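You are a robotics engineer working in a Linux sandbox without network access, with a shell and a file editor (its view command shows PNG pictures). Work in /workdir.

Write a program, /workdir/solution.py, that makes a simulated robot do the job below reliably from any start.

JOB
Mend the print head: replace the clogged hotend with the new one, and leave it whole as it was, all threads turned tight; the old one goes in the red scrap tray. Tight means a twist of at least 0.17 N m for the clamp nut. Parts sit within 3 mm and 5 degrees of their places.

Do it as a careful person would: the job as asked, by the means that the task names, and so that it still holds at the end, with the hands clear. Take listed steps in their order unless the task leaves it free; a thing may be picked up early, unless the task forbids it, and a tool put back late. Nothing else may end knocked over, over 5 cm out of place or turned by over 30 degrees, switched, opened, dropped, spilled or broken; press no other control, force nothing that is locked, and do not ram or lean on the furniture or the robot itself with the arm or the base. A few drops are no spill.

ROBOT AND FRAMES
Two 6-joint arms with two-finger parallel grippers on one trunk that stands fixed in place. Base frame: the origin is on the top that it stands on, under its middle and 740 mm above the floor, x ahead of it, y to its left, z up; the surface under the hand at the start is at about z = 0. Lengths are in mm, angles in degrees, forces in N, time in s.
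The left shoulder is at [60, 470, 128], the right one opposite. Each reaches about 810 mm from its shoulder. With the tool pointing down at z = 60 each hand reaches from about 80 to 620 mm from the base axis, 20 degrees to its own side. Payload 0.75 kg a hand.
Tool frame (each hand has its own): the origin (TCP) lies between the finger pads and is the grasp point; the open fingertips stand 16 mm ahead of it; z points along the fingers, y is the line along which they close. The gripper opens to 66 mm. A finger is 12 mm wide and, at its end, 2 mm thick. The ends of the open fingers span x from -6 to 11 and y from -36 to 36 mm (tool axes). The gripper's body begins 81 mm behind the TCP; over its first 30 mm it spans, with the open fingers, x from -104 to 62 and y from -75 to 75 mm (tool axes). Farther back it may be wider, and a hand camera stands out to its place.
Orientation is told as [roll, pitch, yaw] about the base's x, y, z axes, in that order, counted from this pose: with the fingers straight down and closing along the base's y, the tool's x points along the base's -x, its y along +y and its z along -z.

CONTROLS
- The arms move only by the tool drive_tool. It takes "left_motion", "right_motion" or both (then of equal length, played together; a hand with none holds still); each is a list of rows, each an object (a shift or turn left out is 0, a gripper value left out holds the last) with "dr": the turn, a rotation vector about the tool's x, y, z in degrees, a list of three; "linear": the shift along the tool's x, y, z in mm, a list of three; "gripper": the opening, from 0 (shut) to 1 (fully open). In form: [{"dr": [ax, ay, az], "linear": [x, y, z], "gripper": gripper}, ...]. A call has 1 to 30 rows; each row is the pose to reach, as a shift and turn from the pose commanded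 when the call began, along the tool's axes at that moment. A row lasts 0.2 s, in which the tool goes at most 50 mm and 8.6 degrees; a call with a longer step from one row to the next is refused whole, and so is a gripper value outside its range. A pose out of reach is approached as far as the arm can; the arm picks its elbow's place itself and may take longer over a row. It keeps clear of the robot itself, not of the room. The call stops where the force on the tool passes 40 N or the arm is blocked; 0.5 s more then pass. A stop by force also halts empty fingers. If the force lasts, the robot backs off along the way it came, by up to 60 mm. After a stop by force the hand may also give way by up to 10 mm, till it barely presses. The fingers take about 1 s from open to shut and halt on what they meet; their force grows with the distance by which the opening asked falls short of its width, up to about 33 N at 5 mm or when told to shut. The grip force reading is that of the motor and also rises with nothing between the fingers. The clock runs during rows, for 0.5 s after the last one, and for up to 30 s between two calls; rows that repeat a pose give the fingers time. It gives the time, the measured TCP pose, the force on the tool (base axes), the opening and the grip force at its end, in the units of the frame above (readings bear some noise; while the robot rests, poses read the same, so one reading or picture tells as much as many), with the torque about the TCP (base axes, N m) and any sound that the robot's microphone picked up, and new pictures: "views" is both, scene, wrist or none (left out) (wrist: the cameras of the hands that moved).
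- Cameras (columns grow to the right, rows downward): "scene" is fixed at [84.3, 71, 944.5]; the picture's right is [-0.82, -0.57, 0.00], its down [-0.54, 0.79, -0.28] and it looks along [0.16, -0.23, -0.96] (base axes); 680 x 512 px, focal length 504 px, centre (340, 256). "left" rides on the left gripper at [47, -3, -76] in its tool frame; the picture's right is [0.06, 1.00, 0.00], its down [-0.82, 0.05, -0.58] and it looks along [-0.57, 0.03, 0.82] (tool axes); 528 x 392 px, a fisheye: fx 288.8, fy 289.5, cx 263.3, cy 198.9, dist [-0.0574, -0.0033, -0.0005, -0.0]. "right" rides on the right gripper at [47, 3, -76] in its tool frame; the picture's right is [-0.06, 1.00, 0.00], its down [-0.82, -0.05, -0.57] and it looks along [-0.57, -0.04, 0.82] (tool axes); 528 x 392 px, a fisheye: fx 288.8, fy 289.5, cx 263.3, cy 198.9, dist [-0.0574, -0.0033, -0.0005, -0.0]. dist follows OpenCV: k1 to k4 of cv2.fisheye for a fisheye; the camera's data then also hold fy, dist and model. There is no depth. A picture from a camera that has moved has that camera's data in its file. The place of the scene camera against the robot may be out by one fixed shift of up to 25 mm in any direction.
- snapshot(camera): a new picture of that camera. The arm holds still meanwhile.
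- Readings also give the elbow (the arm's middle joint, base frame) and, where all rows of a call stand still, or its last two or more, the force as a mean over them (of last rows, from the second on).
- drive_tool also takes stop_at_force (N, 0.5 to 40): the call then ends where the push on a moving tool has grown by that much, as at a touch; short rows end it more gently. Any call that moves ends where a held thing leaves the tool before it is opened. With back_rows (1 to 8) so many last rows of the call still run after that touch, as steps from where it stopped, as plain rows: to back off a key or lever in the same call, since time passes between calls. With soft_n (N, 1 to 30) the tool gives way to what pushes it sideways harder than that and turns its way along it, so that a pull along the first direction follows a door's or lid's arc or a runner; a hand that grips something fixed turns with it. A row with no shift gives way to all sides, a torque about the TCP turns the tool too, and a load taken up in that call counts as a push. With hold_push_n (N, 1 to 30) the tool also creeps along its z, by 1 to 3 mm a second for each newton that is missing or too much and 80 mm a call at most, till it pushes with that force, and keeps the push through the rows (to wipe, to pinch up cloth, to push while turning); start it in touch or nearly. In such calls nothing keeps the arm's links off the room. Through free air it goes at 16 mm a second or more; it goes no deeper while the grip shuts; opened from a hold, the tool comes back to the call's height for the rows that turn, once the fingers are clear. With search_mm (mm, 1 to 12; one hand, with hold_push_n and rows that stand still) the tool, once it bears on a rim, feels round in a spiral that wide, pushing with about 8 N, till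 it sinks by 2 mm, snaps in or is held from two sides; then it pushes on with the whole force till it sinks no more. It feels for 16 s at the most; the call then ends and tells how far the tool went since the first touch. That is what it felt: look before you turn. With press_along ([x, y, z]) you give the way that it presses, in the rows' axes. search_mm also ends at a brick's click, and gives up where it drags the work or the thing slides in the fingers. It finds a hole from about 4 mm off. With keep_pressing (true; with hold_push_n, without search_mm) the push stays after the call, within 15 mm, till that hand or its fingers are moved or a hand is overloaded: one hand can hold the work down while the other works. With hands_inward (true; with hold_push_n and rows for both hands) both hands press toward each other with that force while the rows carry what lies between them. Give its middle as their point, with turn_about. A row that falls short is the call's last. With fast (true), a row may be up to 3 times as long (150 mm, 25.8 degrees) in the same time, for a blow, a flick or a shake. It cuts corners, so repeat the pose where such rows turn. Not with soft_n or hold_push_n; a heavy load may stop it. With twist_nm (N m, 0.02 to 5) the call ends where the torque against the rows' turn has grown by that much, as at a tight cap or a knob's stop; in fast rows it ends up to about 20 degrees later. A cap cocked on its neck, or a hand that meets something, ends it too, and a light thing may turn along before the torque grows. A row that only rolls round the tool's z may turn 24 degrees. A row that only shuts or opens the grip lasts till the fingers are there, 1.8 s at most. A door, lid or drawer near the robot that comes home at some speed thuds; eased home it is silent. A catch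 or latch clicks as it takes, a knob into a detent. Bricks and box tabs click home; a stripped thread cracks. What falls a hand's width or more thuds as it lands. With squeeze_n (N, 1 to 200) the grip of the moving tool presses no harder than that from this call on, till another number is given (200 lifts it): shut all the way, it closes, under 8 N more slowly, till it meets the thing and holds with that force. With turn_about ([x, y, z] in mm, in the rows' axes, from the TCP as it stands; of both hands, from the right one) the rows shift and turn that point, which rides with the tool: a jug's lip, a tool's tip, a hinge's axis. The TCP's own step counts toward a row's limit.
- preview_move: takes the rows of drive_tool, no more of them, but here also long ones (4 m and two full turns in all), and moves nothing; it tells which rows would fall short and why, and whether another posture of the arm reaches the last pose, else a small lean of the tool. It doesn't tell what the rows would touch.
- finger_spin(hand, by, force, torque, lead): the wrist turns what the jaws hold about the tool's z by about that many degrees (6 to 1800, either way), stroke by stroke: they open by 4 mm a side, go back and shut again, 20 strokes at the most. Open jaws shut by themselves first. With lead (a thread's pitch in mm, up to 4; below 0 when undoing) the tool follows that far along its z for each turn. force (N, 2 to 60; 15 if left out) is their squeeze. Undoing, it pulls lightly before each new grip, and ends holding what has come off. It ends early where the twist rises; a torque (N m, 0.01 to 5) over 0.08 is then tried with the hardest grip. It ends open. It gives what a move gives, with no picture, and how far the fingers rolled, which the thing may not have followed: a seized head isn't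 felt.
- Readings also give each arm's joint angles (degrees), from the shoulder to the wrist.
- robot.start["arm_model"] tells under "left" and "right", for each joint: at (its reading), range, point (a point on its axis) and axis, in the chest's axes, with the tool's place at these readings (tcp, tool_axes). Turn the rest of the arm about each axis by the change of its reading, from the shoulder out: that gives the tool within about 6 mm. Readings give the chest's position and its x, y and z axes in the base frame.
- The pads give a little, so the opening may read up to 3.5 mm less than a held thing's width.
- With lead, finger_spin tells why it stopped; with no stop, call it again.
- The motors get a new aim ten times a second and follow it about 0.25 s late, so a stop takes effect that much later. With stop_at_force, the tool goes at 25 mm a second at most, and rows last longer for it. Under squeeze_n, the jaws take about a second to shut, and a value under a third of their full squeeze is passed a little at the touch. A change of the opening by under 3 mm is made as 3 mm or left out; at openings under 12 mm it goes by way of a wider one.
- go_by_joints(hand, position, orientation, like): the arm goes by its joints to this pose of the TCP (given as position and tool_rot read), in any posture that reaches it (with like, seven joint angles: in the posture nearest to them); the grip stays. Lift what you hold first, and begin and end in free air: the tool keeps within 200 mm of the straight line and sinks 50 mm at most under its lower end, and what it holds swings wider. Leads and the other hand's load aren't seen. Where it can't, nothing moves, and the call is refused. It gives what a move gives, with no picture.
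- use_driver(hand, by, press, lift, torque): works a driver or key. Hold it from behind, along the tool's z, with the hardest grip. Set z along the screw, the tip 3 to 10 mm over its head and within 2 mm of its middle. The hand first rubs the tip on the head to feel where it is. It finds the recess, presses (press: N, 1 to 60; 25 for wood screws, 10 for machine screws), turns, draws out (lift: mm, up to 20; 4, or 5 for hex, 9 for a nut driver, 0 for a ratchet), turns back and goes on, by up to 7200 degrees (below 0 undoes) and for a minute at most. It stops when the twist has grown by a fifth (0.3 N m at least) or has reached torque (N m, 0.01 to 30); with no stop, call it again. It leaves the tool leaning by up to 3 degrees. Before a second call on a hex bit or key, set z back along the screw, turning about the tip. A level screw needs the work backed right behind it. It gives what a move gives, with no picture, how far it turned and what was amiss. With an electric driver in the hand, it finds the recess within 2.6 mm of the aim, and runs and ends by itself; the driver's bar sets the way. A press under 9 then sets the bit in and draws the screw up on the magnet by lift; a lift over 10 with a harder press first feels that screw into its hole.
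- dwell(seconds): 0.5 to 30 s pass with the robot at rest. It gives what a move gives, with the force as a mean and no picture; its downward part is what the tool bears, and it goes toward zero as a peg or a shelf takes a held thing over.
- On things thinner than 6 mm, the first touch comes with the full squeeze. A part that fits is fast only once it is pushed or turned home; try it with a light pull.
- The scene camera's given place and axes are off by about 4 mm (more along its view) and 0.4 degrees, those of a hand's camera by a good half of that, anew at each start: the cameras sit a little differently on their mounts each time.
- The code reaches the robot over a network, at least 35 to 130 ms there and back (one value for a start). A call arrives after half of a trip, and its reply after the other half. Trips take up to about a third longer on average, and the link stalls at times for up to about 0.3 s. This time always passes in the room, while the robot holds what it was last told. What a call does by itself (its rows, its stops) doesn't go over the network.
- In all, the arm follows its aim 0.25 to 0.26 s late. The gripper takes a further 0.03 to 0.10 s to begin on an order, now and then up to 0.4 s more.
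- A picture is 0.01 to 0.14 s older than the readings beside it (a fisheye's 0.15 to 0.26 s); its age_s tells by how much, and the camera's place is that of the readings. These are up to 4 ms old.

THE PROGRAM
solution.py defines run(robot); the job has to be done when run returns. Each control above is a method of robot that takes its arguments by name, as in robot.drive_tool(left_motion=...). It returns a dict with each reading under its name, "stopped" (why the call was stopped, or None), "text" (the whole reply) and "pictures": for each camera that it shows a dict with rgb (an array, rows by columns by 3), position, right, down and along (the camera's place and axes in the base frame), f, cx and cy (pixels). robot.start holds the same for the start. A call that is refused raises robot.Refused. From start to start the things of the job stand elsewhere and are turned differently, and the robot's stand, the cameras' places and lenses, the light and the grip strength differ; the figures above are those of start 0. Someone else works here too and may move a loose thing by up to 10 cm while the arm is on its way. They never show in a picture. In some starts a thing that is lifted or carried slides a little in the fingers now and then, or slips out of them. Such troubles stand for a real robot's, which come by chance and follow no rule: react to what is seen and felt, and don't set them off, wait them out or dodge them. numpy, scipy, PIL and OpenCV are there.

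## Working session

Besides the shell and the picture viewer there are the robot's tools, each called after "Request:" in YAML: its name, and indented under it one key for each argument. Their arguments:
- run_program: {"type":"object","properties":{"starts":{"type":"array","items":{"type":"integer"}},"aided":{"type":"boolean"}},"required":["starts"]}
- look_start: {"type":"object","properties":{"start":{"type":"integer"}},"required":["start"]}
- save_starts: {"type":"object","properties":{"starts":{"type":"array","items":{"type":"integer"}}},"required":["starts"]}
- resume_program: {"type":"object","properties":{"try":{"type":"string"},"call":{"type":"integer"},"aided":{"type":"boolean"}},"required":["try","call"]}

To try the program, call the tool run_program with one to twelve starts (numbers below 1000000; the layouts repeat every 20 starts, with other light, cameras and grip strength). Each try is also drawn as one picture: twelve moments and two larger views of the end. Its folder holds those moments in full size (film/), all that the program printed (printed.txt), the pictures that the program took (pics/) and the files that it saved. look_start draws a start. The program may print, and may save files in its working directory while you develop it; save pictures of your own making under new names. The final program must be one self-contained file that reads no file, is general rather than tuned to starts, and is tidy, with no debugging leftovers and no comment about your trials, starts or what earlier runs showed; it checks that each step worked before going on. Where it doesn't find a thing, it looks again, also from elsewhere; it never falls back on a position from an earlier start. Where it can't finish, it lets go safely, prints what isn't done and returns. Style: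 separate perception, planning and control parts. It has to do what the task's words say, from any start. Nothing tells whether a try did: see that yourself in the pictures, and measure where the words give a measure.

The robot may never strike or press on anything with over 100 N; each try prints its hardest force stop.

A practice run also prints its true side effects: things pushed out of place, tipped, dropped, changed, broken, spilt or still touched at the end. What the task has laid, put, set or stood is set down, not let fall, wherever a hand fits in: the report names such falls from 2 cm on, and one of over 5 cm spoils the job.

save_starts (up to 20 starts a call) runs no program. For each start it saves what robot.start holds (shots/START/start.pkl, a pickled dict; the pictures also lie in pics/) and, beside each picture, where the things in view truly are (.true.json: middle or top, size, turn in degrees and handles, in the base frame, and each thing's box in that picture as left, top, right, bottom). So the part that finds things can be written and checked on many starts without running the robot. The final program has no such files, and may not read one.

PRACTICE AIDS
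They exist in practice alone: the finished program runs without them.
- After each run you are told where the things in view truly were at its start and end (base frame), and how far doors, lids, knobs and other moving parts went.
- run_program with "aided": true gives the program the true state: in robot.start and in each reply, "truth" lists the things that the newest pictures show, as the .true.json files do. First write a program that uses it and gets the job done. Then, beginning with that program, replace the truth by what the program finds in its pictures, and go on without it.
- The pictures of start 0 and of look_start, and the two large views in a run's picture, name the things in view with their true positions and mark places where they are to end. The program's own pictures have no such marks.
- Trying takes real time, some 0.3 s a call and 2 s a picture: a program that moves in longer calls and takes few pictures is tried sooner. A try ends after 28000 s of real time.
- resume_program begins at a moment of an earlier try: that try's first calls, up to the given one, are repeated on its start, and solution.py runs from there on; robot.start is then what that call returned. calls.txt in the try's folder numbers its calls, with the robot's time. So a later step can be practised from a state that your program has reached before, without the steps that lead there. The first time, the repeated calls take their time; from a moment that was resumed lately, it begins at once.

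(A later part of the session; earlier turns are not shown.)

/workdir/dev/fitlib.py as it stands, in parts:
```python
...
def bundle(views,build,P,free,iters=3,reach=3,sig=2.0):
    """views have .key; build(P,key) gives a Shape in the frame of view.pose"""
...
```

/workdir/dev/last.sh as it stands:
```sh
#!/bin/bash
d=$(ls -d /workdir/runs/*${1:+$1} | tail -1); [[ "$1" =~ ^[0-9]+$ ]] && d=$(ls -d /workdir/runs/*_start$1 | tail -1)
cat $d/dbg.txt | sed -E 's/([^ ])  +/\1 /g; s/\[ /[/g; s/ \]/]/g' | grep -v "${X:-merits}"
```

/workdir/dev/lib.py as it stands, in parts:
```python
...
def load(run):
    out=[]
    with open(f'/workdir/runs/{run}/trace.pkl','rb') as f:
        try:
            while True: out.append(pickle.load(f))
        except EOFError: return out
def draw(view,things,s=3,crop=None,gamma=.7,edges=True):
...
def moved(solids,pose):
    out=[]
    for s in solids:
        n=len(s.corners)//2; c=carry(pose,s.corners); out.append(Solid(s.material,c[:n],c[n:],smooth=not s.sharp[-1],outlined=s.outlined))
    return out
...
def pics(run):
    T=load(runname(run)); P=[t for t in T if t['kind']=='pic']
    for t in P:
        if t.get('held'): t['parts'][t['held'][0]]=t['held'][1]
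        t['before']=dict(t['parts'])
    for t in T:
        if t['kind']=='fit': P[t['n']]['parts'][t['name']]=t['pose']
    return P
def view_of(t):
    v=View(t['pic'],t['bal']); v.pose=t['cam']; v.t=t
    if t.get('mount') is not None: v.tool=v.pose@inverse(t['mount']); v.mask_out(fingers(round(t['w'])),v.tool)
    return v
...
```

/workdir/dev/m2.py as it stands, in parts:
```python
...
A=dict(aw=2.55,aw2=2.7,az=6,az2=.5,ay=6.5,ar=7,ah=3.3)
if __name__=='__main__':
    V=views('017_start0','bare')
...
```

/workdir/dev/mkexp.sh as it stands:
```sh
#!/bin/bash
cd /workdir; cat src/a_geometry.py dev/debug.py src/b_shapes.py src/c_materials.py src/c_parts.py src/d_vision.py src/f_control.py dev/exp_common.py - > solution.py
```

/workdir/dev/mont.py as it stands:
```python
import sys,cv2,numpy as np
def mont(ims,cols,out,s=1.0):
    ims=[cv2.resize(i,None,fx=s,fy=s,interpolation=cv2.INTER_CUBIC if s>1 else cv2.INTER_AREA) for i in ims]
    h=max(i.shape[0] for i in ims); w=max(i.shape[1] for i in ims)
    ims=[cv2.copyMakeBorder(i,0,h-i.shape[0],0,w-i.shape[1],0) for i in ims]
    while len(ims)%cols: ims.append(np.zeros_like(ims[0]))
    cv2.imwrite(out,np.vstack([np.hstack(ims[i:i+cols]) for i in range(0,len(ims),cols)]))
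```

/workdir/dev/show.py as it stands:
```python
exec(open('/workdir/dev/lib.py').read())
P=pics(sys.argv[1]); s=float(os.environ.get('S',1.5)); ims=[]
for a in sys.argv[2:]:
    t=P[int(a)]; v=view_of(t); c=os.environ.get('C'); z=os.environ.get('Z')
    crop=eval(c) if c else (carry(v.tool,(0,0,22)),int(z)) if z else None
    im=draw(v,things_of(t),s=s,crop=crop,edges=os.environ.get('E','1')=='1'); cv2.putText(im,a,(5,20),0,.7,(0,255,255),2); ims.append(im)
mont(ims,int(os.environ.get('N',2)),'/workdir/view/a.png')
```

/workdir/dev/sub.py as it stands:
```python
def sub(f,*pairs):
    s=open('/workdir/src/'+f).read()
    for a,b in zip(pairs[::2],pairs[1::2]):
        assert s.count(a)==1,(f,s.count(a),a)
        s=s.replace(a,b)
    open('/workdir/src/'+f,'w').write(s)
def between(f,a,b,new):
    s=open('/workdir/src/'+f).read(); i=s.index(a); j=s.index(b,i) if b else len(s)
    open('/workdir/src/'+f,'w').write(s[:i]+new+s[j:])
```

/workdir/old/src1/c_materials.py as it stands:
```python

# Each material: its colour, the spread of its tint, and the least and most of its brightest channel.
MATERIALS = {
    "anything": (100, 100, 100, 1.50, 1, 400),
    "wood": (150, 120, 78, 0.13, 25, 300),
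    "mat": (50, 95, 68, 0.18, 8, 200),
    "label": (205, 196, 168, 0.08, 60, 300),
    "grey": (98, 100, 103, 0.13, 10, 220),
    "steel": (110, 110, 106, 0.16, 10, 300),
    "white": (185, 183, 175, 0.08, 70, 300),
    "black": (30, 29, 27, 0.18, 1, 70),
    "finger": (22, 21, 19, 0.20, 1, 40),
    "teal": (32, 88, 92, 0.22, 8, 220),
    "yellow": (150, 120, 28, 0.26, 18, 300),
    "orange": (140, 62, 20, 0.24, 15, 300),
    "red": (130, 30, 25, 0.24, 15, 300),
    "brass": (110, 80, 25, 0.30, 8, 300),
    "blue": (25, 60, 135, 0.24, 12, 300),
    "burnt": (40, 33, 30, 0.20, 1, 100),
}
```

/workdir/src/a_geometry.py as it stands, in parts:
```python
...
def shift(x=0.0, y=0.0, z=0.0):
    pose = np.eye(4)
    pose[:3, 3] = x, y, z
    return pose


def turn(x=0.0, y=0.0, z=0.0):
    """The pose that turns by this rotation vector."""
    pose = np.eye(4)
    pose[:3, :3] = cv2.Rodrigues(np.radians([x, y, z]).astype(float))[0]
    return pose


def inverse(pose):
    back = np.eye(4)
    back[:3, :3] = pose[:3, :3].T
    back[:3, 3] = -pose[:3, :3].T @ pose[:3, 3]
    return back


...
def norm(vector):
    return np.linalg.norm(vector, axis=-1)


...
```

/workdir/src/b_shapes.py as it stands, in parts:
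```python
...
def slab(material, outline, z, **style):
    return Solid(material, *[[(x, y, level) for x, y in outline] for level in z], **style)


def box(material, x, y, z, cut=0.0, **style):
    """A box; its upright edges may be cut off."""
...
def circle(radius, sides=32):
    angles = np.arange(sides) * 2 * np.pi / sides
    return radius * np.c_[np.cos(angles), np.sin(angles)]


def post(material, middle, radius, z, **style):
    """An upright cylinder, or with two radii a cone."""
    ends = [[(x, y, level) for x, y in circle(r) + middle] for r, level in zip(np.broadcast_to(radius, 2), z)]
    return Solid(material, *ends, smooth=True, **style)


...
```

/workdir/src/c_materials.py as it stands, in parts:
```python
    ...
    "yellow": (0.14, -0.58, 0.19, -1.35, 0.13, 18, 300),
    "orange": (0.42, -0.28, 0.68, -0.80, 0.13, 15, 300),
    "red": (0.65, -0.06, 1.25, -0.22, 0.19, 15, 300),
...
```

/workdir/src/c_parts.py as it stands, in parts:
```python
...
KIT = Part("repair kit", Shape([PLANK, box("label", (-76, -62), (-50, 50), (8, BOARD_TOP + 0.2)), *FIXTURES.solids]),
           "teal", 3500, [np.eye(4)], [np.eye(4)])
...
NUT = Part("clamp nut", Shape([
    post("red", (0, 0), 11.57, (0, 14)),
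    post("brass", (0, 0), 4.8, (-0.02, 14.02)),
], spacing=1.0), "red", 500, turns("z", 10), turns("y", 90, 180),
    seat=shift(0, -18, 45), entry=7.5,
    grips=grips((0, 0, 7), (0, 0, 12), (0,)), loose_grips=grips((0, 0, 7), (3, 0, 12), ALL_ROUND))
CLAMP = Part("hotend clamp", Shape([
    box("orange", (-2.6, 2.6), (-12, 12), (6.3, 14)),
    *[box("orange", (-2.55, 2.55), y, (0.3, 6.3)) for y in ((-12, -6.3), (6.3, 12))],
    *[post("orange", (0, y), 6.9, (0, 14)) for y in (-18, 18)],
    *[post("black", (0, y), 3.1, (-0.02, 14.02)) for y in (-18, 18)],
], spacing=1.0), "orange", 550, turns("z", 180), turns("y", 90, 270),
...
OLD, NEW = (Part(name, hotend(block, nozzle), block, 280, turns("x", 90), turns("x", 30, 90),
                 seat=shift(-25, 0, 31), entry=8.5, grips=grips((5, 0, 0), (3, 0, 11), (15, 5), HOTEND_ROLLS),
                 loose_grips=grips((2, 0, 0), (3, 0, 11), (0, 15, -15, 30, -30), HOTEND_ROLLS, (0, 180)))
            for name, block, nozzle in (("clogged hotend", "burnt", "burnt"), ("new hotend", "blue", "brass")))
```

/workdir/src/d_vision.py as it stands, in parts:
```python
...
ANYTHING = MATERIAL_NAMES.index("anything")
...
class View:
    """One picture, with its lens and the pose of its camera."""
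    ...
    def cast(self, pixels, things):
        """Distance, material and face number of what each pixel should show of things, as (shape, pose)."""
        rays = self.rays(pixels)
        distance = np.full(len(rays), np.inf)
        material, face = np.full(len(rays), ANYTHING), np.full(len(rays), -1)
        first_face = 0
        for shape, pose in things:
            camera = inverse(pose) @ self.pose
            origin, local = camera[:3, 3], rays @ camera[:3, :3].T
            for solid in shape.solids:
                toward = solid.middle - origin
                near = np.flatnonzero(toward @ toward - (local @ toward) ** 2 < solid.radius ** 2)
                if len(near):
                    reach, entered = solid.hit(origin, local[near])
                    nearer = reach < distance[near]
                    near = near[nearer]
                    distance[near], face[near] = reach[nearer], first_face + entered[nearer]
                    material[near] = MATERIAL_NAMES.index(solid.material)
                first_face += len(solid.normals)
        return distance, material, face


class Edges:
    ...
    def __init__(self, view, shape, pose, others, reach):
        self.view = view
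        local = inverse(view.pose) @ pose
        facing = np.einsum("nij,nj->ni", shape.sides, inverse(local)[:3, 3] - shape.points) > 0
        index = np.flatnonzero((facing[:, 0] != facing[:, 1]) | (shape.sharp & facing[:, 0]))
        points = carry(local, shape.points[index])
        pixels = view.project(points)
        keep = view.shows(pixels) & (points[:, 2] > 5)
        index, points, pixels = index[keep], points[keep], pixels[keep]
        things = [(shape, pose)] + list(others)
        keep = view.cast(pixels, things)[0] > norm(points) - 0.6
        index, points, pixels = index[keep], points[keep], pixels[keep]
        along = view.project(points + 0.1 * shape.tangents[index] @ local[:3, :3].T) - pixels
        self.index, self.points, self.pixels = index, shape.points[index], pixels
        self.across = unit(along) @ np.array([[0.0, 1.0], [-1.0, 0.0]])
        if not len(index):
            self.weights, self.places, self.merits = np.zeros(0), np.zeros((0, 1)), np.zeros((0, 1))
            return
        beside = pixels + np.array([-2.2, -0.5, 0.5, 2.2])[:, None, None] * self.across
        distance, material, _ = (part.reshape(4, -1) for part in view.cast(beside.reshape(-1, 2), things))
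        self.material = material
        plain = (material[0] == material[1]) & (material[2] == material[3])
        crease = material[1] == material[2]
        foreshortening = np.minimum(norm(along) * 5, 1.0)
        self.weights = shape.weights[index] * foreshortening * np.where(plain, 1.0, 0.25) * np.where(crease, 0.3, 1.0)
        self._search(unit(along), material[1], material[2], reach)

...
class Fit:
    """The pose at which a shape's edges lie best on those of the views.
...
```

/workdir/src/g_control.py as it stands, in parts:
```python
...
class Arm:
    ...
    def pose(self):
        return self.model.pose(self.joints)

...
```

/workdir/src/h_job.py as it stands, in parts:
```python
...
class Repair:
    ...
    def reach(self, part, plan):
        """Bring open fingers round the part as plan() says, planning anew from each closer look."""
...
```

```bash
cd /workdir && dev/last.sh | cut -c1-170 | head -150
```

```text
== STEP 0
  scene 0
  spot scrap tray 0.55 56.22 [-9.86 -190.11 9.05 -0.06 0.07 -0.17]
  spot new hotend 0.56 57.59 [-45.66 158.97 19.75 -0.98 1.07 21.65]
state 0 t 6.50
== STEP 1
  look left 1 t 21.50 0.41 204.29 [14.53 10.94 2.69 0.9 1.67 0.59]
mount 44.00 0.62 [1.87 -0.54 2.73 0.18 -0.09 0.02]
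mount 66.10 0.61 [1.86 -0.51 2.97 0.24 -0.09 0.05]
  look left 2 t 32.00 0.59 366.29 [0.77 -2.46 -2.09 -0.31 -0.38 -0.17]
  look left 3 t 39.40 0.58 121.66 [0.69 0.76 0.62 0.05 -0.62 -0.09]
  look left 4 t 40.90 0.59 115.99 [-0.14 0.39 0.67 -0.22 0.04 0.14]
   settle 4 [-0.26 1.26 -1.56 0.5 -0.17 -0.01]
   lower 2.04 [1.09 -0.85 4.35 -0.28 -0.39 0.2] [2.7 -4.2 8.4]
   lower -0.46 [1.07 -1.15 4.26 -0.36 -0.38 0.15] [-3. 3.6 10.6]
   push 8 [-0.01 -0.02 -0.2 0.14 -1.05 -0.31] [1.1 -2. 13.4]
   push 16 [-0.08 0.83 -0.25 0.45 -1.72 -0.75] [0.5 -3.5 22.]
   push 24 [-0.03 0.25 -0.45 0.37 -2.53 -0.98] [2. -8.3 30.9]
   push 28 [-0.17 0.16 -0.26 0.43 -2.65 -0.98] [2.4 -8.1 36.3]
  look right 5 t 55.00 0.46 261.02 [12.69 4.23 -1.27 1.39 -0.28 3.89]
mount 44.00 0.61 [-1.43 -1.05 -2.73 0.07 0.04 0.05]
mount 66.10 0.58 [-1.42 -1.12 -2.48 0.07 0.01 0.]
  look right 6 t 63.60 0.54 298.23 [0.06 2.21 1.42 0.28 -0.4 0.04]
reach fan shroud right [-29.92 0. 49.84 0. -20. 0.] to [81.08 -90. 43.84 0. -20. 0.]
  look right 7 t 68.70 0.57 331.90 [2.52 -1.45 -1.79 -1.95 -0.27 0.36]
  spot fan shroud 0.59 206.34 [-30.08 0.09 14.6 0.36 -0.79 0.07]
  look right 8 t 74.00 0.59 320.48 [0.61 -0.16 0.9 -0. -0.1 -0.16]
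  spot fan shroud 0.53 219.12 [-29.91 0.17 14.67 0.19 -0.97 0.05]
   settle 2 [0.59 -0.29 -0.08 -0.69 -0.09 0.03]
   settle 4 [0.21 0.35 0.59 0.13 -0. 0.04]
  closed fan shroud 55.40 56.10
   push -4 [0. 0. 0. 0. 0. 0.] [-0.3 1.4 0.3]
   push -7 [0.02 -0.01 -0.01 -0.01 -0.1 -0.] [-0.8 -0.9 -7.1]
!! 84.70 pop None
   push -10 [-0.12 0.48 1.67 0.06 -0.4 0.04] [-3.1 -3.5 0.7]
   push -13 [0.3 0.49 2.75 0.06 -0.49 0.04] [-3.8 -4.7 -4.]
   push -16 [-0.08 0.66 4.91 -0.5 -0.66 0.24] [-3.4 -8.4 -4.2]
   push -19 [3.71 2.77 11.07 0.31 -1.2 0.59] [-2.6 -5. -5.]
   lift 6 [0.18 0.64 3.77 0.09 -0. -0.05] [0.4 0.2 -3.3]
  look right 9 t 98.40 0.58 240.91 [-0.09 0.41 -0.83 -0.09 0.01 0.12]
  load 0.53 219.72 [-0.06 -0.35 -0.44 -0.04 0.5 -0.17] +- [0.09 0.05 0.12 0.2 0.24 0.23]
  look right 10 t 102.00 0.51 152.81 [-1.19 3.2 2.25 -0.12 0.03 0.34]
  load 0.48 219.17 [0.03 -0.01 -0.02 -0.01 -0.05 0.1] +- [0.09 0.05 0.12 0.2 0.23 0.23]
   settle 1 [0.67 -0.2 1.23 -0.42 -0.18 0.28]
   lower 1.27 [1.23 -0.14 3.46 0.38 -0.31 -0.48] [0.1 -1. 0.8]
   lower -1.23 [1.03 -0.05 1.49 0.38 -0.31 -0.29] [0. 1.1 0.2]
   lower -3.73 [1.9 0.15 0.9 0.45 -0.62 -0.06] [-1.4 0.1 7.2]
  look right 11 t 114.40 0.57 129.68 [0.01 0.28 -0.2 0.21 0.29 -0.01]
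  spot fan shroud 0.61 254.32 [84.29 -90.75 9.76 -0. -1.22 -0.5]
state 1 t 114.40
== STEP 2
reach clamp nut right [0. -18. 64. 0. 0. 30.] to [0. -80. 28.32 0. 0. 0.]
  look right 12 t 118.90 0.63 364.55 [0.99 -3.02 -1.24 0.16 0.04 0.11]
  spot clamp nut 0.44 58.82 [1.45 -16.27 43.42 1.92 -4.35 -0.24]
  look right 13 t 124.50 0.66 330.30 [0.11 0.66 -0.26 0.03 -0.05 -0.17]
  spot clamp nut 0.41 56.52 [1.58 -16.21 43.13 2.15 -4.56 -0.17]
   settle 3 [0.33 1.05 -0.76 0.66 0.03 -0.09]
   settle 5 [-0.31 0.27 0.57 0.01 -0.01 -0.21]
  look right 14 t 134.30 0.62 266.02 [1.07 0.03 0.53 -0.03 -0.24 0.07]
  spot clamp nut 0.27 45.86 [0.91 -16.52 45.91 2.52 -5.09 -0.17]
   settle 5 [-0.43 0.32 -0.37 -0.12 0.12 0.]
  closed clamp nut 21.80 23.17
  look right 15 t 153.60 0.67 300.38 [0.24 -0.39 0.16 -0.22 -0.3 0.08]
  spot clamp nut 0.31 54.48 [-0.15 -17.74 46.39 -0.11 -0.14 -133.04]
   settle 3 [-0.11 0.32 0.28 0.4 -0.07 0.19]
  closed clamp nut 22.10 23.15
  look right 16 t 169.60 0.66 281.18 [0.21 -0.03 0.01 -0.23 -0.09 0.15]
  spot clamp nut 0.25 46.81 [0.1 -17.69 47.52 0.56 -0.7 -133.18]
   settle 5 [-0.42 0.15 0.06 0.29 0.05 -0.3]
  closed clamp nut 22.70 23.16
  look right 17 t 187.80 0.65 301.28 [0.13 -0.37 -0.14 -0.18 -0.09 -0.1]
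  spot clamp nut 0.29 52.40 [-0.4 -18.69 47.54 -0.98 -0.14 -132.66]
   settle 2 [0.01 0.29 0.02 0.08 0.01 0.01]
  closed clamp nut 22.70 23.14
  look right 18 t 203.30 0.65 297.83 [-0.25 -0.05 0.26 -0.11 0.01 0.08]
  spot clamp nut 0.31 58.61 [0.25 -18.14 48.95 1.01 -0.83 -132.93]
   settle 5 [-0.24 0.27 -0.67 0.13 -0.01 -0.31]
  closed clamp nut 23.00 23.14
  look right 19 t 221.60 0.65 303.60 [-0.15 -0.5 0.43 -0.23 0.29 0.17]
  spot clamp nut 0.24 45.05 [-0.91 -18.31 49.59 -2.37 0.72 -132.76]
   settle 5 [0.66 0.78 0.24 0.08 -0.06 -0.1]
  closed clamp nut 22.70 23.15
  look right 20 t 234.40 0.64 244.87 [1.03 -0.54 -1.44 -0.41 0.26 -0.2]
  load 0.39 48.32 [-3.99 -0.77 2.44 -0.15 -4.51 0.12] +- [0.42 0.13 0.68 0.63 1.28 0.99]
nut level 49.50
  look right 21 t 241.80 0.63 291.75 [0.16 0.35 0.7 0.38 -0.08 0.04]
  spot clamp nut 0.28 47.35 [-1.06 -19.46 49.17 -6.12 -1.78 -133.34]
   settle 5 [-0.17 -1.09 -0.14 -0.02 0.02 -0.19]
  closed clamp nut 22.40 23.15
  look right 22 t 260.80 0.64 292.71 [-0.16 0.2 0.27 0.08 0.18 0.31]
  spot clamp nut 0.27 51.46 [0.22 -18.72 51.17 0.08 -0.16 -132.98]
   settle 5 [-0.07 -0.01 -0.71 -0.07 -0.04 0.1]
  closed clamp nut 21.80 23.15
  look right 23 t 274.30 0.63 244.82 [-0.59 -0.3 -0.39 -0.05 0.8 -0.06]
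  load 0.39 45.90 [-2.18 -0.01 1.69 0.19 -2.98 0.01] +- [0.4 0.13 0.66 0.64 1.27 0.69]
nut level 53.51
   lift 6 [-0.45 -0.06 5.16 -0.2 0.1 -0.06] [0.3 0.1 -2.7]
  look right 24 t 276.60 0.66 252.00 [-0.96 -0.04 0.2 0.02 0.4 0.07]
  load 0.42 46.71 [-0.74 -0.04 1.15 0.07 -1.54 0.03] +- [0.4 0.13 0.67 0.64 1.27 0.69]
  look right 25 t 285.30 no kit
  load 0.34 39.57 [-0.45 -0.01 0.77 0.01 -1.06 0.02] +- [0.44 0.16 0.76 0.65 1.35 0.98]
   settle 1 [0.34 0.58 -0.05 0.01 0.01 0.28]
   lower 2.55 [0.11 0.07 1.78 -0.01 -0.03 -0.] [0.4 -0.3 0.9]
   lower 0.05 [0.02 1.39 -0.96 0.1 0.15 -0.02] [0. 0.3 0.1]
   lower -2.45 [-0.09 1.46 -2.53 0.01 0.25 -0.02] [0.2 0.3 1.]
   lower -4.95 [-0.07 1.69 -3.02 0.1 0.24 -0.13] [-1.5 -2.6 14.9]
   lower -7.45 [0.22 2.55 -3.9 0.49 0.1 -0.18] [-1.3 -3. 15.2]
  look right 26 t 298.60 0.72 268.58 [-0.58 0.73 1.29 -0.03 0.28 -0.33]
  spot clamp nut 0.37 43.89 [-1.22 -77.82 8.35 1.2 -1.47 0.1]
state 2 t 298.60
== STEP 3
reach hotend clamp right [-0.21 0. 51.37 0. -15. 0.] to [69.79 -180. 29.69 0. -15. 0.]
  look right 27 t 303.10 0.55 288.08 [-1.4 -1.67 -0.5 0.05 0.31 0.15]
  spot hotend clamp 0.37 82.05 [0.45 -0.25 31.34 -0.09 -1.6 0.83]
  look right 28 t 306.90 0.57 281.67 [0.27 0.03 -0.59 0.07 0.13 0.13]
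  spot hotend clamp 0.39 89.02 [0.79 -0.32 30.92 -0.03 -1.49 0.64]
   settle 2 [0.68 -0.8 1.33 -0.03 -0.28 -0.09]
   settle 4 [-0.5 -0.01 -0.32 -0.12 -0.02 -0.12]
  closed hotend clamp 49.00 49.83
   lift 6.00 [-0.22 0.12 1.68 -0.1 0.02 -0.22] [0.3 0.9 -1.4]
   lift 14.00 [-0.16 -0.02 10.12 -0.1 -0.07 -0.28] [0. -1.3 -2.2]
   lift 22.00 [-0.4 -0.34 19.27 -0.09 -0.06 -0.14] [0.8 0.1 -2.5]
  look right 29 t 319.80 0.53 218.33 [-0.17 0.19 0.15 -0.01 0.1 -0.03]
  load 0.30 86.38 [-0.08 0.03 0.57 0.13 -0.94 -0.02] +- [0.3 0.13 0.64 0.6 1.14 0.38]
  look right 30 t 323.70 no kit
SETBACK the hotend clamp is not made out between the fingers
```

```bash
cd /workdir && S=4 Z=65 N=3 python3 dev/show.py - 14 16 20 25 29 30
```

```text
(no output)
```

View /workdir/view/a.png

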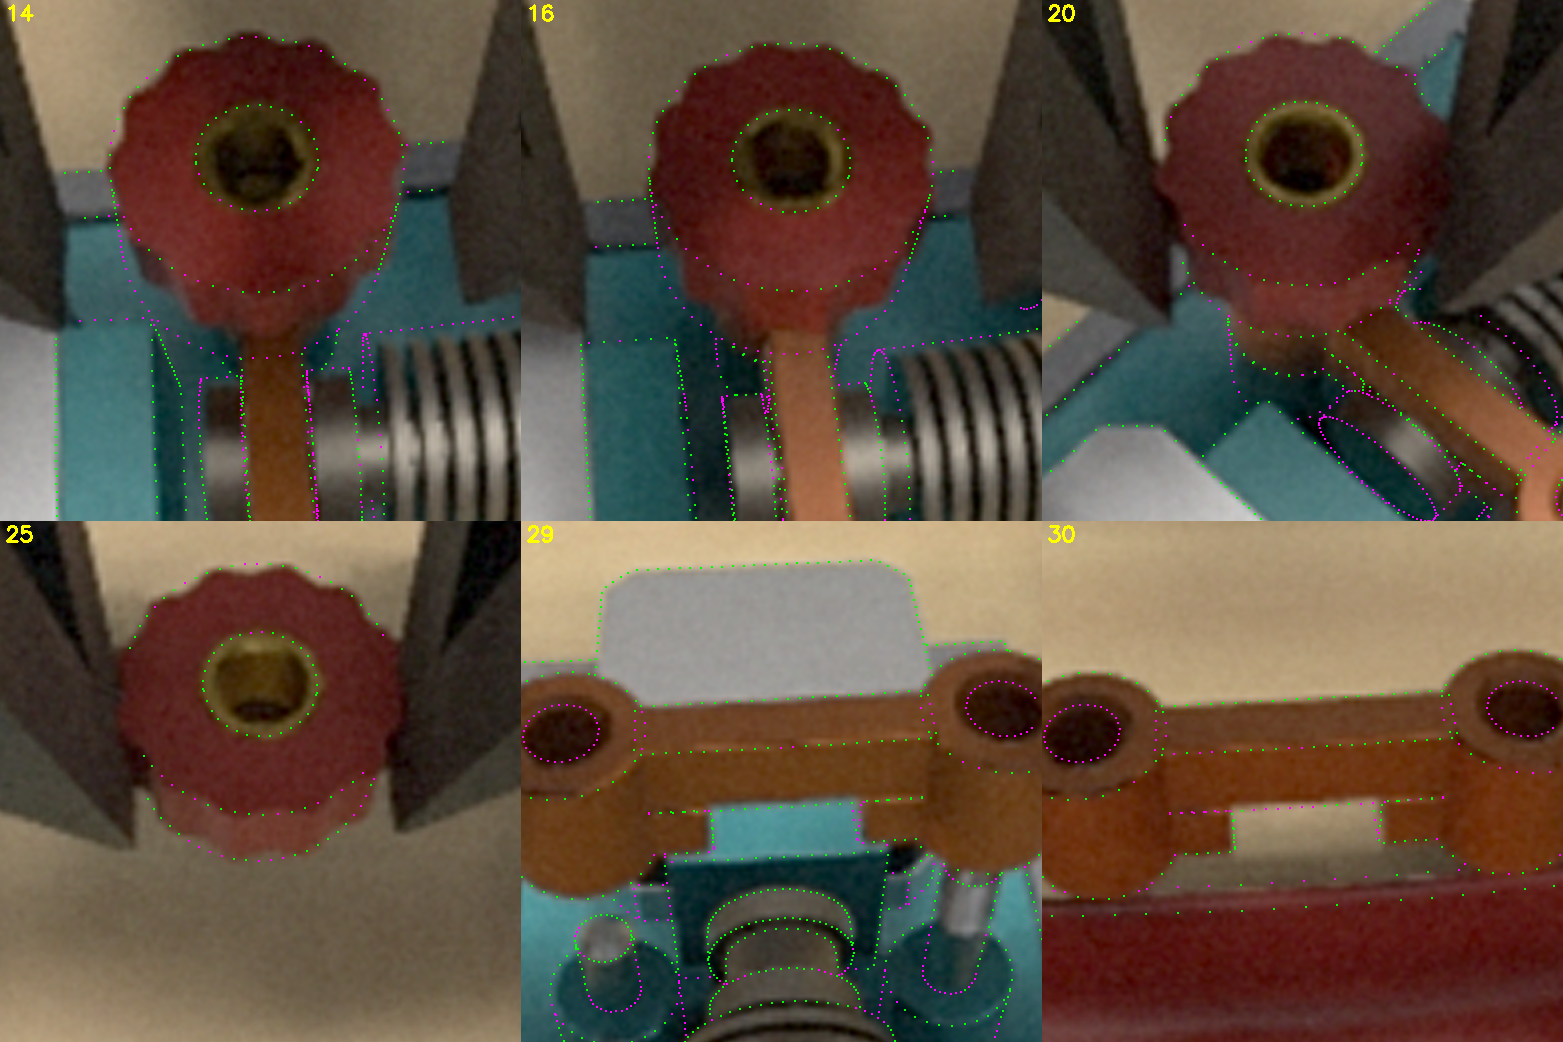

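```bash
cd /workdir && cat > /tmp/a.py <<'E'
exec(open('/workdir/dev/lib.py').read())
P=pics('020_start4'); ims=[]
for i,c in ((4,(0,-18,50)),(7,(0,-18,50)),(8,(0,-18,50)),(10,(0,-18,50)),(13,(0,-18,50)),(22,(0,-18,56)),(26,(-1,-77,15)),(28,(-1,-77,15))):
    v=view_of(P[i]); ims.append(draw(v,[],s=5,crop=(c,45),gamma=.55))
mont(ims,4,'view/a.png')
E
python3 /tmp/a.py; sed -n '/^def bundle/,$p' dev/fitlib.py
```

```text
def bundle(views,build,P,free,iters=3,reach=3,sig=2.0):
    """views have .key; build(P,key) gives a Shape in the frame of view.pose"""
    P=dict(P)
    for it in range(iters):
        keys={v.key for v in views}; S={k:build(P,k) for k in keys}; D={}
        for k in keys:
            s=S[k]; d=[]
            first=np.cumsum([0]+[len(o.starts) for o in s.solids]); ix=first[s.owner]+s.edge
            for n in free:
                s2=build({**P,n:P[n]+.02},k); a=np.vstack([o.starts for o in s2.solids])[ix]; b=np.vstack([o.ends for o in s2.solids])[ix]
                d.append(a+(b-a)*s.part[:,None])
            D[k]=d
        H=np.eye(len(free))/sig**2; g=np.zeros(len(free)); sc=[]; rms=[]
        for v in views:
            f=fit_camera(v,S[v.key],reaches=(3,)); sc.append(f.score); rms.append(np.sqrt((f.misses**2*f.votes).sum()/f.votes.sum()))
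            e=Edges(v,S[v.key],np.eye(4),(),reach); m,w=e.pulls(np.zeros(len(e.index)),max(1.5,reach*(1-it/max(iters-1,1))))
            A=np.stack([((v.pixels(d[e.index])-e.pixels)*e.across).sum(1)/.02 for d in D[v.key]],1)
            B=np.stack([e.moved(to_pose(.01*a))/.01 for a in np.eye(6)],1)
            K=np.linalg.inv(B.T*w@B+1e-4*np.eye(6)); AB=A.T*w@B
            H+=A.T*w@A-AB@K@AB.T; g+=A.T*w@m-AB@K@(B.T*w@m)
        dx=np.linalg.solve(H,g); sd=np.sqrt(np.diag(np.linalg.inv(H)))
        for n,d in zip(free,dx): P[n]+=d
    print('score',np.array(sc),'rms %.2f'%np.mean(rms))
    print(', '.join(f'{n}={P[n]:.2f}'+(f'(+-{s:.1f})' if s>.25 else '') for n,s in zip(free,sd)))
    return P
```

View /workdir/view/a.png

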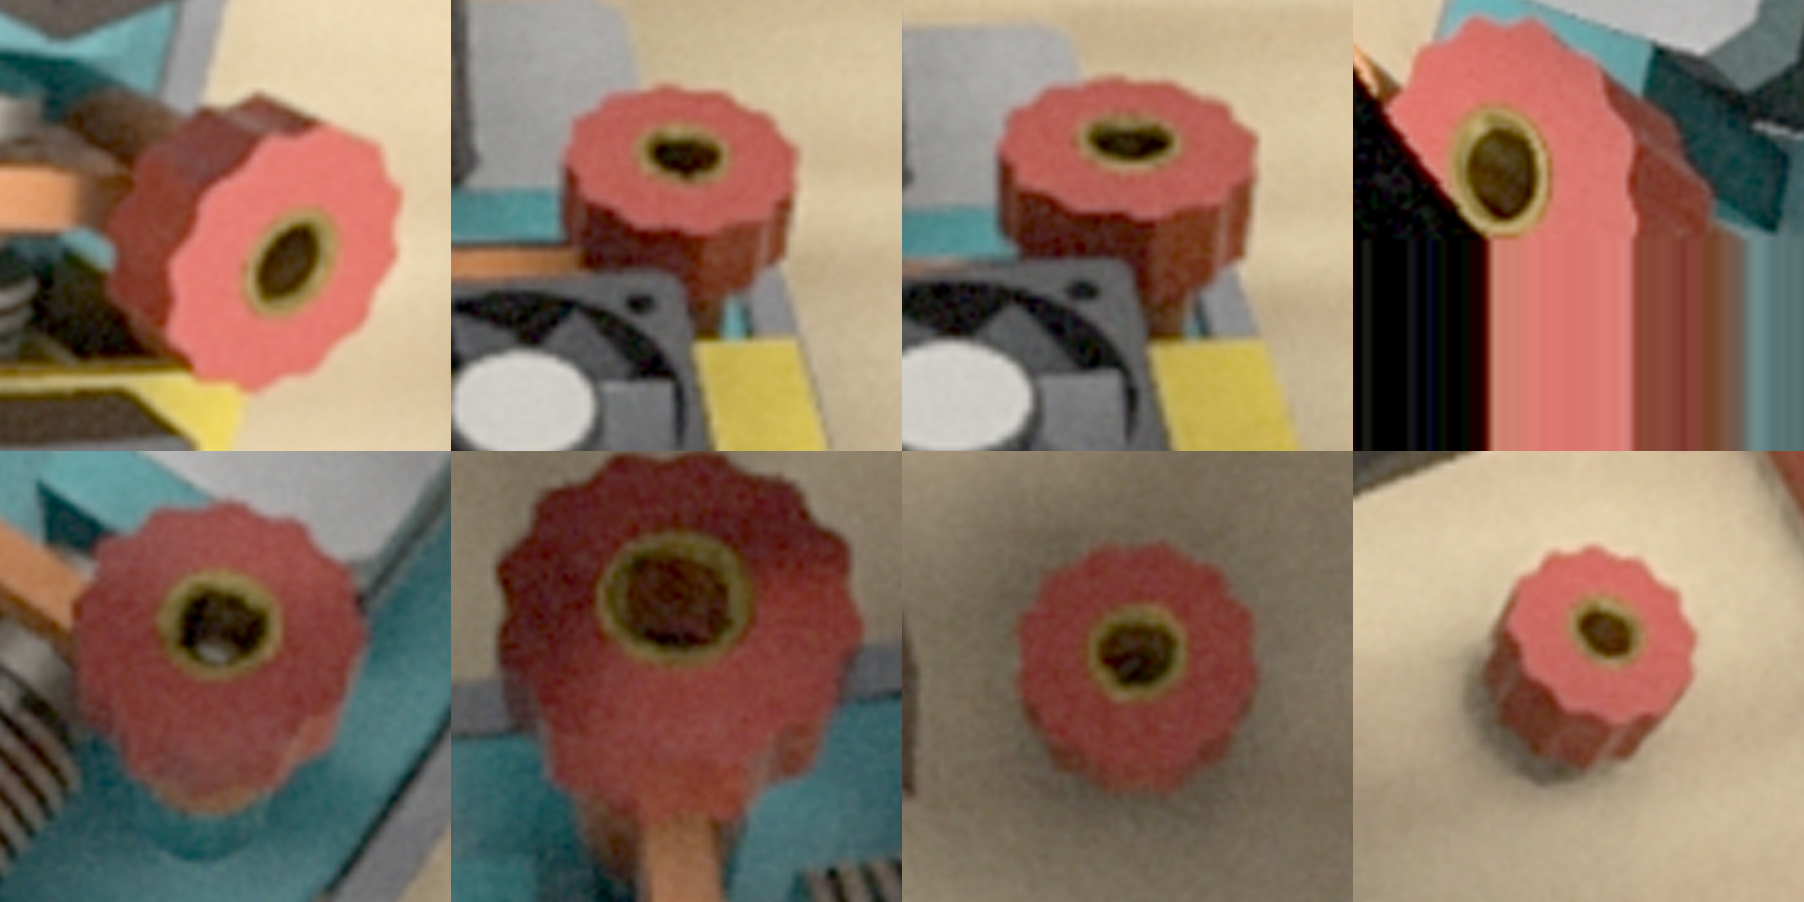

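```bash
cd /workdir && python3 - <<'E'
exec(open('dev/sub.py').read())
sub('d_vision.py','"""Distance, material and face number of what','"""Distance, material and normal of what',
'''        material, face = np.full(len(rays), ANYTHING), np.full(len(rays), -1)
        first_face = 0
''','''        material, normal = np.full(len(rays), ANYTHING), np.zeros((len(rays), 3))
''','''distance[near], face[near] = reach[nearer], first_face + entered[nearer]''','''distance[near], normal[near] = reach[nearer], solid.normals[entered[nearer]] @ pose[:3, :3].T''',
'''                first_face += len(solid.normals)
        return distance, material, face''','''        return distance, material, normal''',
'''        distance, material, _ = (part.reshape(4, -1) for part in view.cast(beside.reshape(-1, 2), things))
        self.material = material
        plain = (material[0] == material[1]) & (material[2] == material[3])
        crease = material[1] == material[2]
        foreshortening = np.minimum(norm(along) * 5, 1.0)
        self.weights = shape.weights[index] * foreshortening * np.where(plain, 1.0, 0.25) * np.where(crease, 0.3, 1.0)
''','''        _, material, normal = (np.split(found, 4) for found in view.cast(beside.reshape(-1, 2), things))
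        alone = np.where((material[0] == material[1]) & (material[2] == material[3]), 1.0, 0.25)
        distinct = np.where(material[1] != material[2], 1.0, np.where(norm(normal[1] - normal[2]) > 0.5, 0.3, 0.02))
        self.weights = shape.weights[index] * np.minimum(norm(along) * 5, 1.0) * alone * distinct
''')
sub('c_materials.py','''    "red":''','''    "bore": (0.20, -0.10, 0.70, -0.60, 0.22, 1, 60),
    "red":''','"orange": (0.42, -0.28, 0.68, -0.80, 0.13','"orange": (0.44, -0.28, 0.74, -0.80, 0.16')
E
cat > dev/refine.py <<'E'
exec(open('/workdir/dev/lib.py').read())
_S=Shape
class Shape(_S):
    def __init__(s,solids,spacing=1.0):
        _S.__init__(s,solids,spacing); c=[]
        for i,o in enumerate(solids):
            if not o.outlined: continue
            n=np.clip(np.round(norm(o.ends-o.starts)/spacing),1,90).astype(int); e=np.repeat(np.arange(len(n)),n)
            c.append((np.full(len(e),i),e,np.concatenate([(np.arange(k)+.5)/k for k in n])))
        s.owner,s.edge,s.part=map(np.concatenate,zip(*c))
def mv(L,T): return [s.moved(T) for s in L]
def nut(P): return [slab('red',circle(P['R'],6),(P['z0'],P['z1']),smooth=True).moved(turn(z=a)) for a in (0,30)]+[post('brass',(0,0),P['rb'],(-.02,P['z1']+.02)),post('bore',(0,0),P['rh'],(0,P['z1']+.04))]
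def clamp(P): return [box('orange',(-P['cw'],P['cw']),(-12,12),(P['cn'],P['ct'])),*[box('orange',(-P['cw'],P['cw']),y,(P['cb'],P['cn'])) for y in ((-12,-P['cy']),(P['cy'],12))],
    *[post('orange',(0,y),P['cr'],(P['c0'],P['c1'])) for y in (-P['cd'],P['cd'])],*[post('bore',(0,y),P['ch'],(0,P['c1']+.02)) for y in (-P['cd'],P['cd'])]]
def shroud(P): x=(P['sx0'],P['sx1']); return [box('yellow',x,(-P['sy'],P['sy']),(P['sz0'],P['sz1'])),box('yellow',x,(P['si'],P['sy']),(P['sb'],P['sz0'])),box('yellow',x,(-P['sy'],-P['si']),(P['sb'],P['sz0'])),
    *[post('yellow',(0,y),P['sr'],(0,P['sz0']),outlined=False) for y in (-22.5,22.5)],box('black',(-P['f'],P['f']),(-P['f'],P['f']),(P['sz1'],P['fz']),cut=P['fc']),post('white',(0,0),P['hr'],(35,P['fz']+.02))]
P=dict(R=12.15,z0=0,z1=14,rb=4.8,rh=3.3,ny=0,cw=2.6,cn=6.3,ct=14,cb=.3,cy=6.3,cr=6.9,c0=0,c1=14,cd=18,ch=3.1,sx0=-16,sx1=16,sy=28,sz0=30.7,sz1=32.7,si=26,sb=0,sr=5.4,f=15,fz=42.7,fc=1.2,hr=5.85,sx=-31)
if __name__=='__main__' and len(sys.argv)==1:
    Q=pics('020_start4'); V=[]
    for i in (2,3,4,6,7,8,9,12,13,27,28):
        v=view_of(Q[i]); v.key='s'*(i<9)+'n'*(i<14); V.append(v)
    def build(P,k): return Shape(KIT.shape.solids+mv(clamp(P),CLAMP.seat)+mv(OLD.shape.solids,OLD.seat)+('n' in k)*mv(nut(P),NUT.seat@turn(z=P['ny']*5))+('s' in k)*mv(shroud(P),shift(P['sx'],0,15.3)))
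    sc=[sum(Fit([v],_S(nut(P),1),NUT.seat@turn(z=a),[.01]*6,reaches=(2,)).score for v in V[:9]) for a in range(0,30,3)]; print(np.array(sc)); P['ny']=np.argmax(sc)*3/5
    P=bundle(V,build,P,[k for k in P if k!='sr'],iters=4,reach=4)
    mont([draw(v,[(build(P,v.key),np.eye(4))],s=3.5,crop=((-10,0,45),85),gamma=.6) for v in (V[2],V[4],V[6],V[7],V[8],V[10])],3,'view/a.png')
E
python3 dev/refine.py
```

```text
[3.04 2.99 2.82 2.68 2.48 2.42 2.47 2.58 2.82 3.  ]
score [0.6  0.5  0.5  0.6  0.62 0.61 0.32 0.58 0.58 0.56 0.56] rms 0.44
R=12.07, z0=4.44, z1=14.03, rb=4.88, rh=3.42, ny=0.00, cw=2.60, cn=6.16(+-0.4), ct=14.22, cb=1.25(+-0.4), cy=5.20(+-0.4), cr=7.02, c0=0.72, c1=13.77, cd=17.88, ch=3.23, sx0=-15.86, sx1=15.91, sy=27.80, sz0=30.08, sz1=32.93, si=26.10, sb=-0.29(+-0.3), f=14.95, fz=42.93, fc=1.53, hr=5.83, sx=-30.95
```

View /workdir/view/a.png

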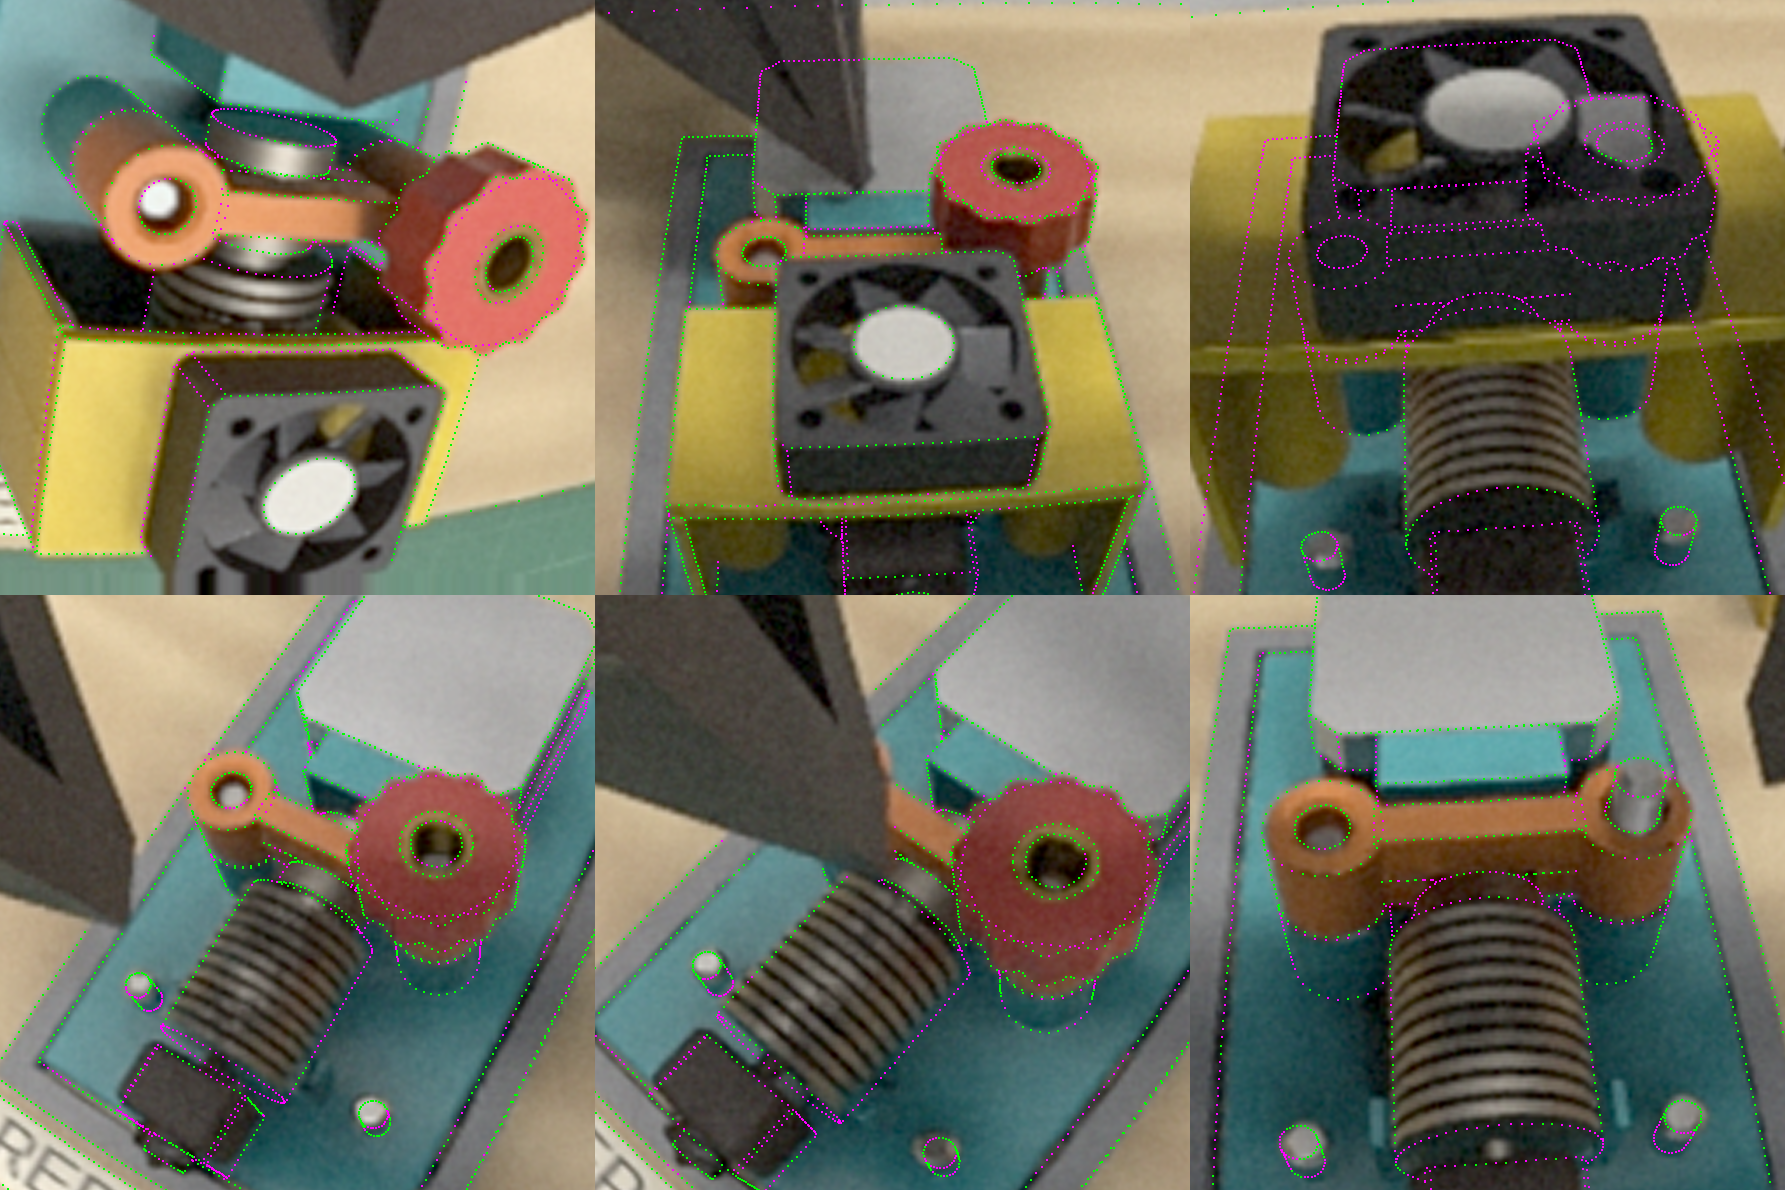

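```bash
cd /workdir && cat > /tmp/a.py <<'E'
import sys; sys.argv.append(1)
exec(open('/workdir/dev/refine.py').read())
P.update(R=12.07,z0=4.3,rb=4.88,rh=3.42,cy=5.2,cb=1,cr=7,ch=3.25,sx0=-15.9,sx1=15.9,sy=27.85,sz0=30.2,sz1=32.95,fz=42.95,fc=1.5)
Q=pics('020_start4'); ims=[]
def vs(ix,name):
    V=[]
    for i in ix: v=view_of(Q[i]); v.key=''; v.pose=inverse(Q[i]['parts'][name])@v.pose; V.append(v)
    return V
V=vs((29,30),'hotend clamp'); b=lambda P,k:Shape(clamp(P)); P=bundle(V,b,P,['cw','cn','ct','cb','cy','cr','c0','ch'],iters=4,reach=4)
ims+=[draw(v,[(b(P,0),np.eye(4))],s=3.3,crop=((0,0,5),90),gamma=.6) for v in V]
V=vs((8,9,10,11),'fan shroud'); b=lambda P,k:Shape(shroud(P)+[post('yellow',(0,y),P['sr']+.01,(P['pb'],P['pt'])) for y in (-P['py'],P['py'])]); P.update(py=22.5,pb=0,pt=30,sr=5)
P=bundle(V,b,P,['sr','py','pb','sb','si','sy','sz0'],iters=4,reach=4)
ims+=[draw(v,[(b(P,0),np.eye(4))],s=2.5,crop=((0,0,15),120),gamma=.6) for v in V[1:]]
v=vs((30,),'clamp nut')[0]
for t in load('017_start0'):
    if t['kind']=='pic' and t['tag']=='parked': v=View(t['pic'],t['bal']); v.pose=t['cam']; ims.append(draw(v,[],s=7,crop=((30,-80,15),40),gamma=.5)); break
mont(ims,3,'view/a.png')
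E
python3 /tmp/a.py
```

```text
score [0.73 0.68] rms 0.29
cw=2.62, cn=7.41, ct=14.41, cb=0.69(+-0.3), cy=6.68, cr=7.19, c0=1.04(+-0.3), ch=3.22
score [0.7  0.72 0.71 0.71] rms 0.28
sr=6.16, py=22.05, pb=0.24(+-0.3), sb=0.36, si=26.15, sy=27.90, sz0=30.16
```

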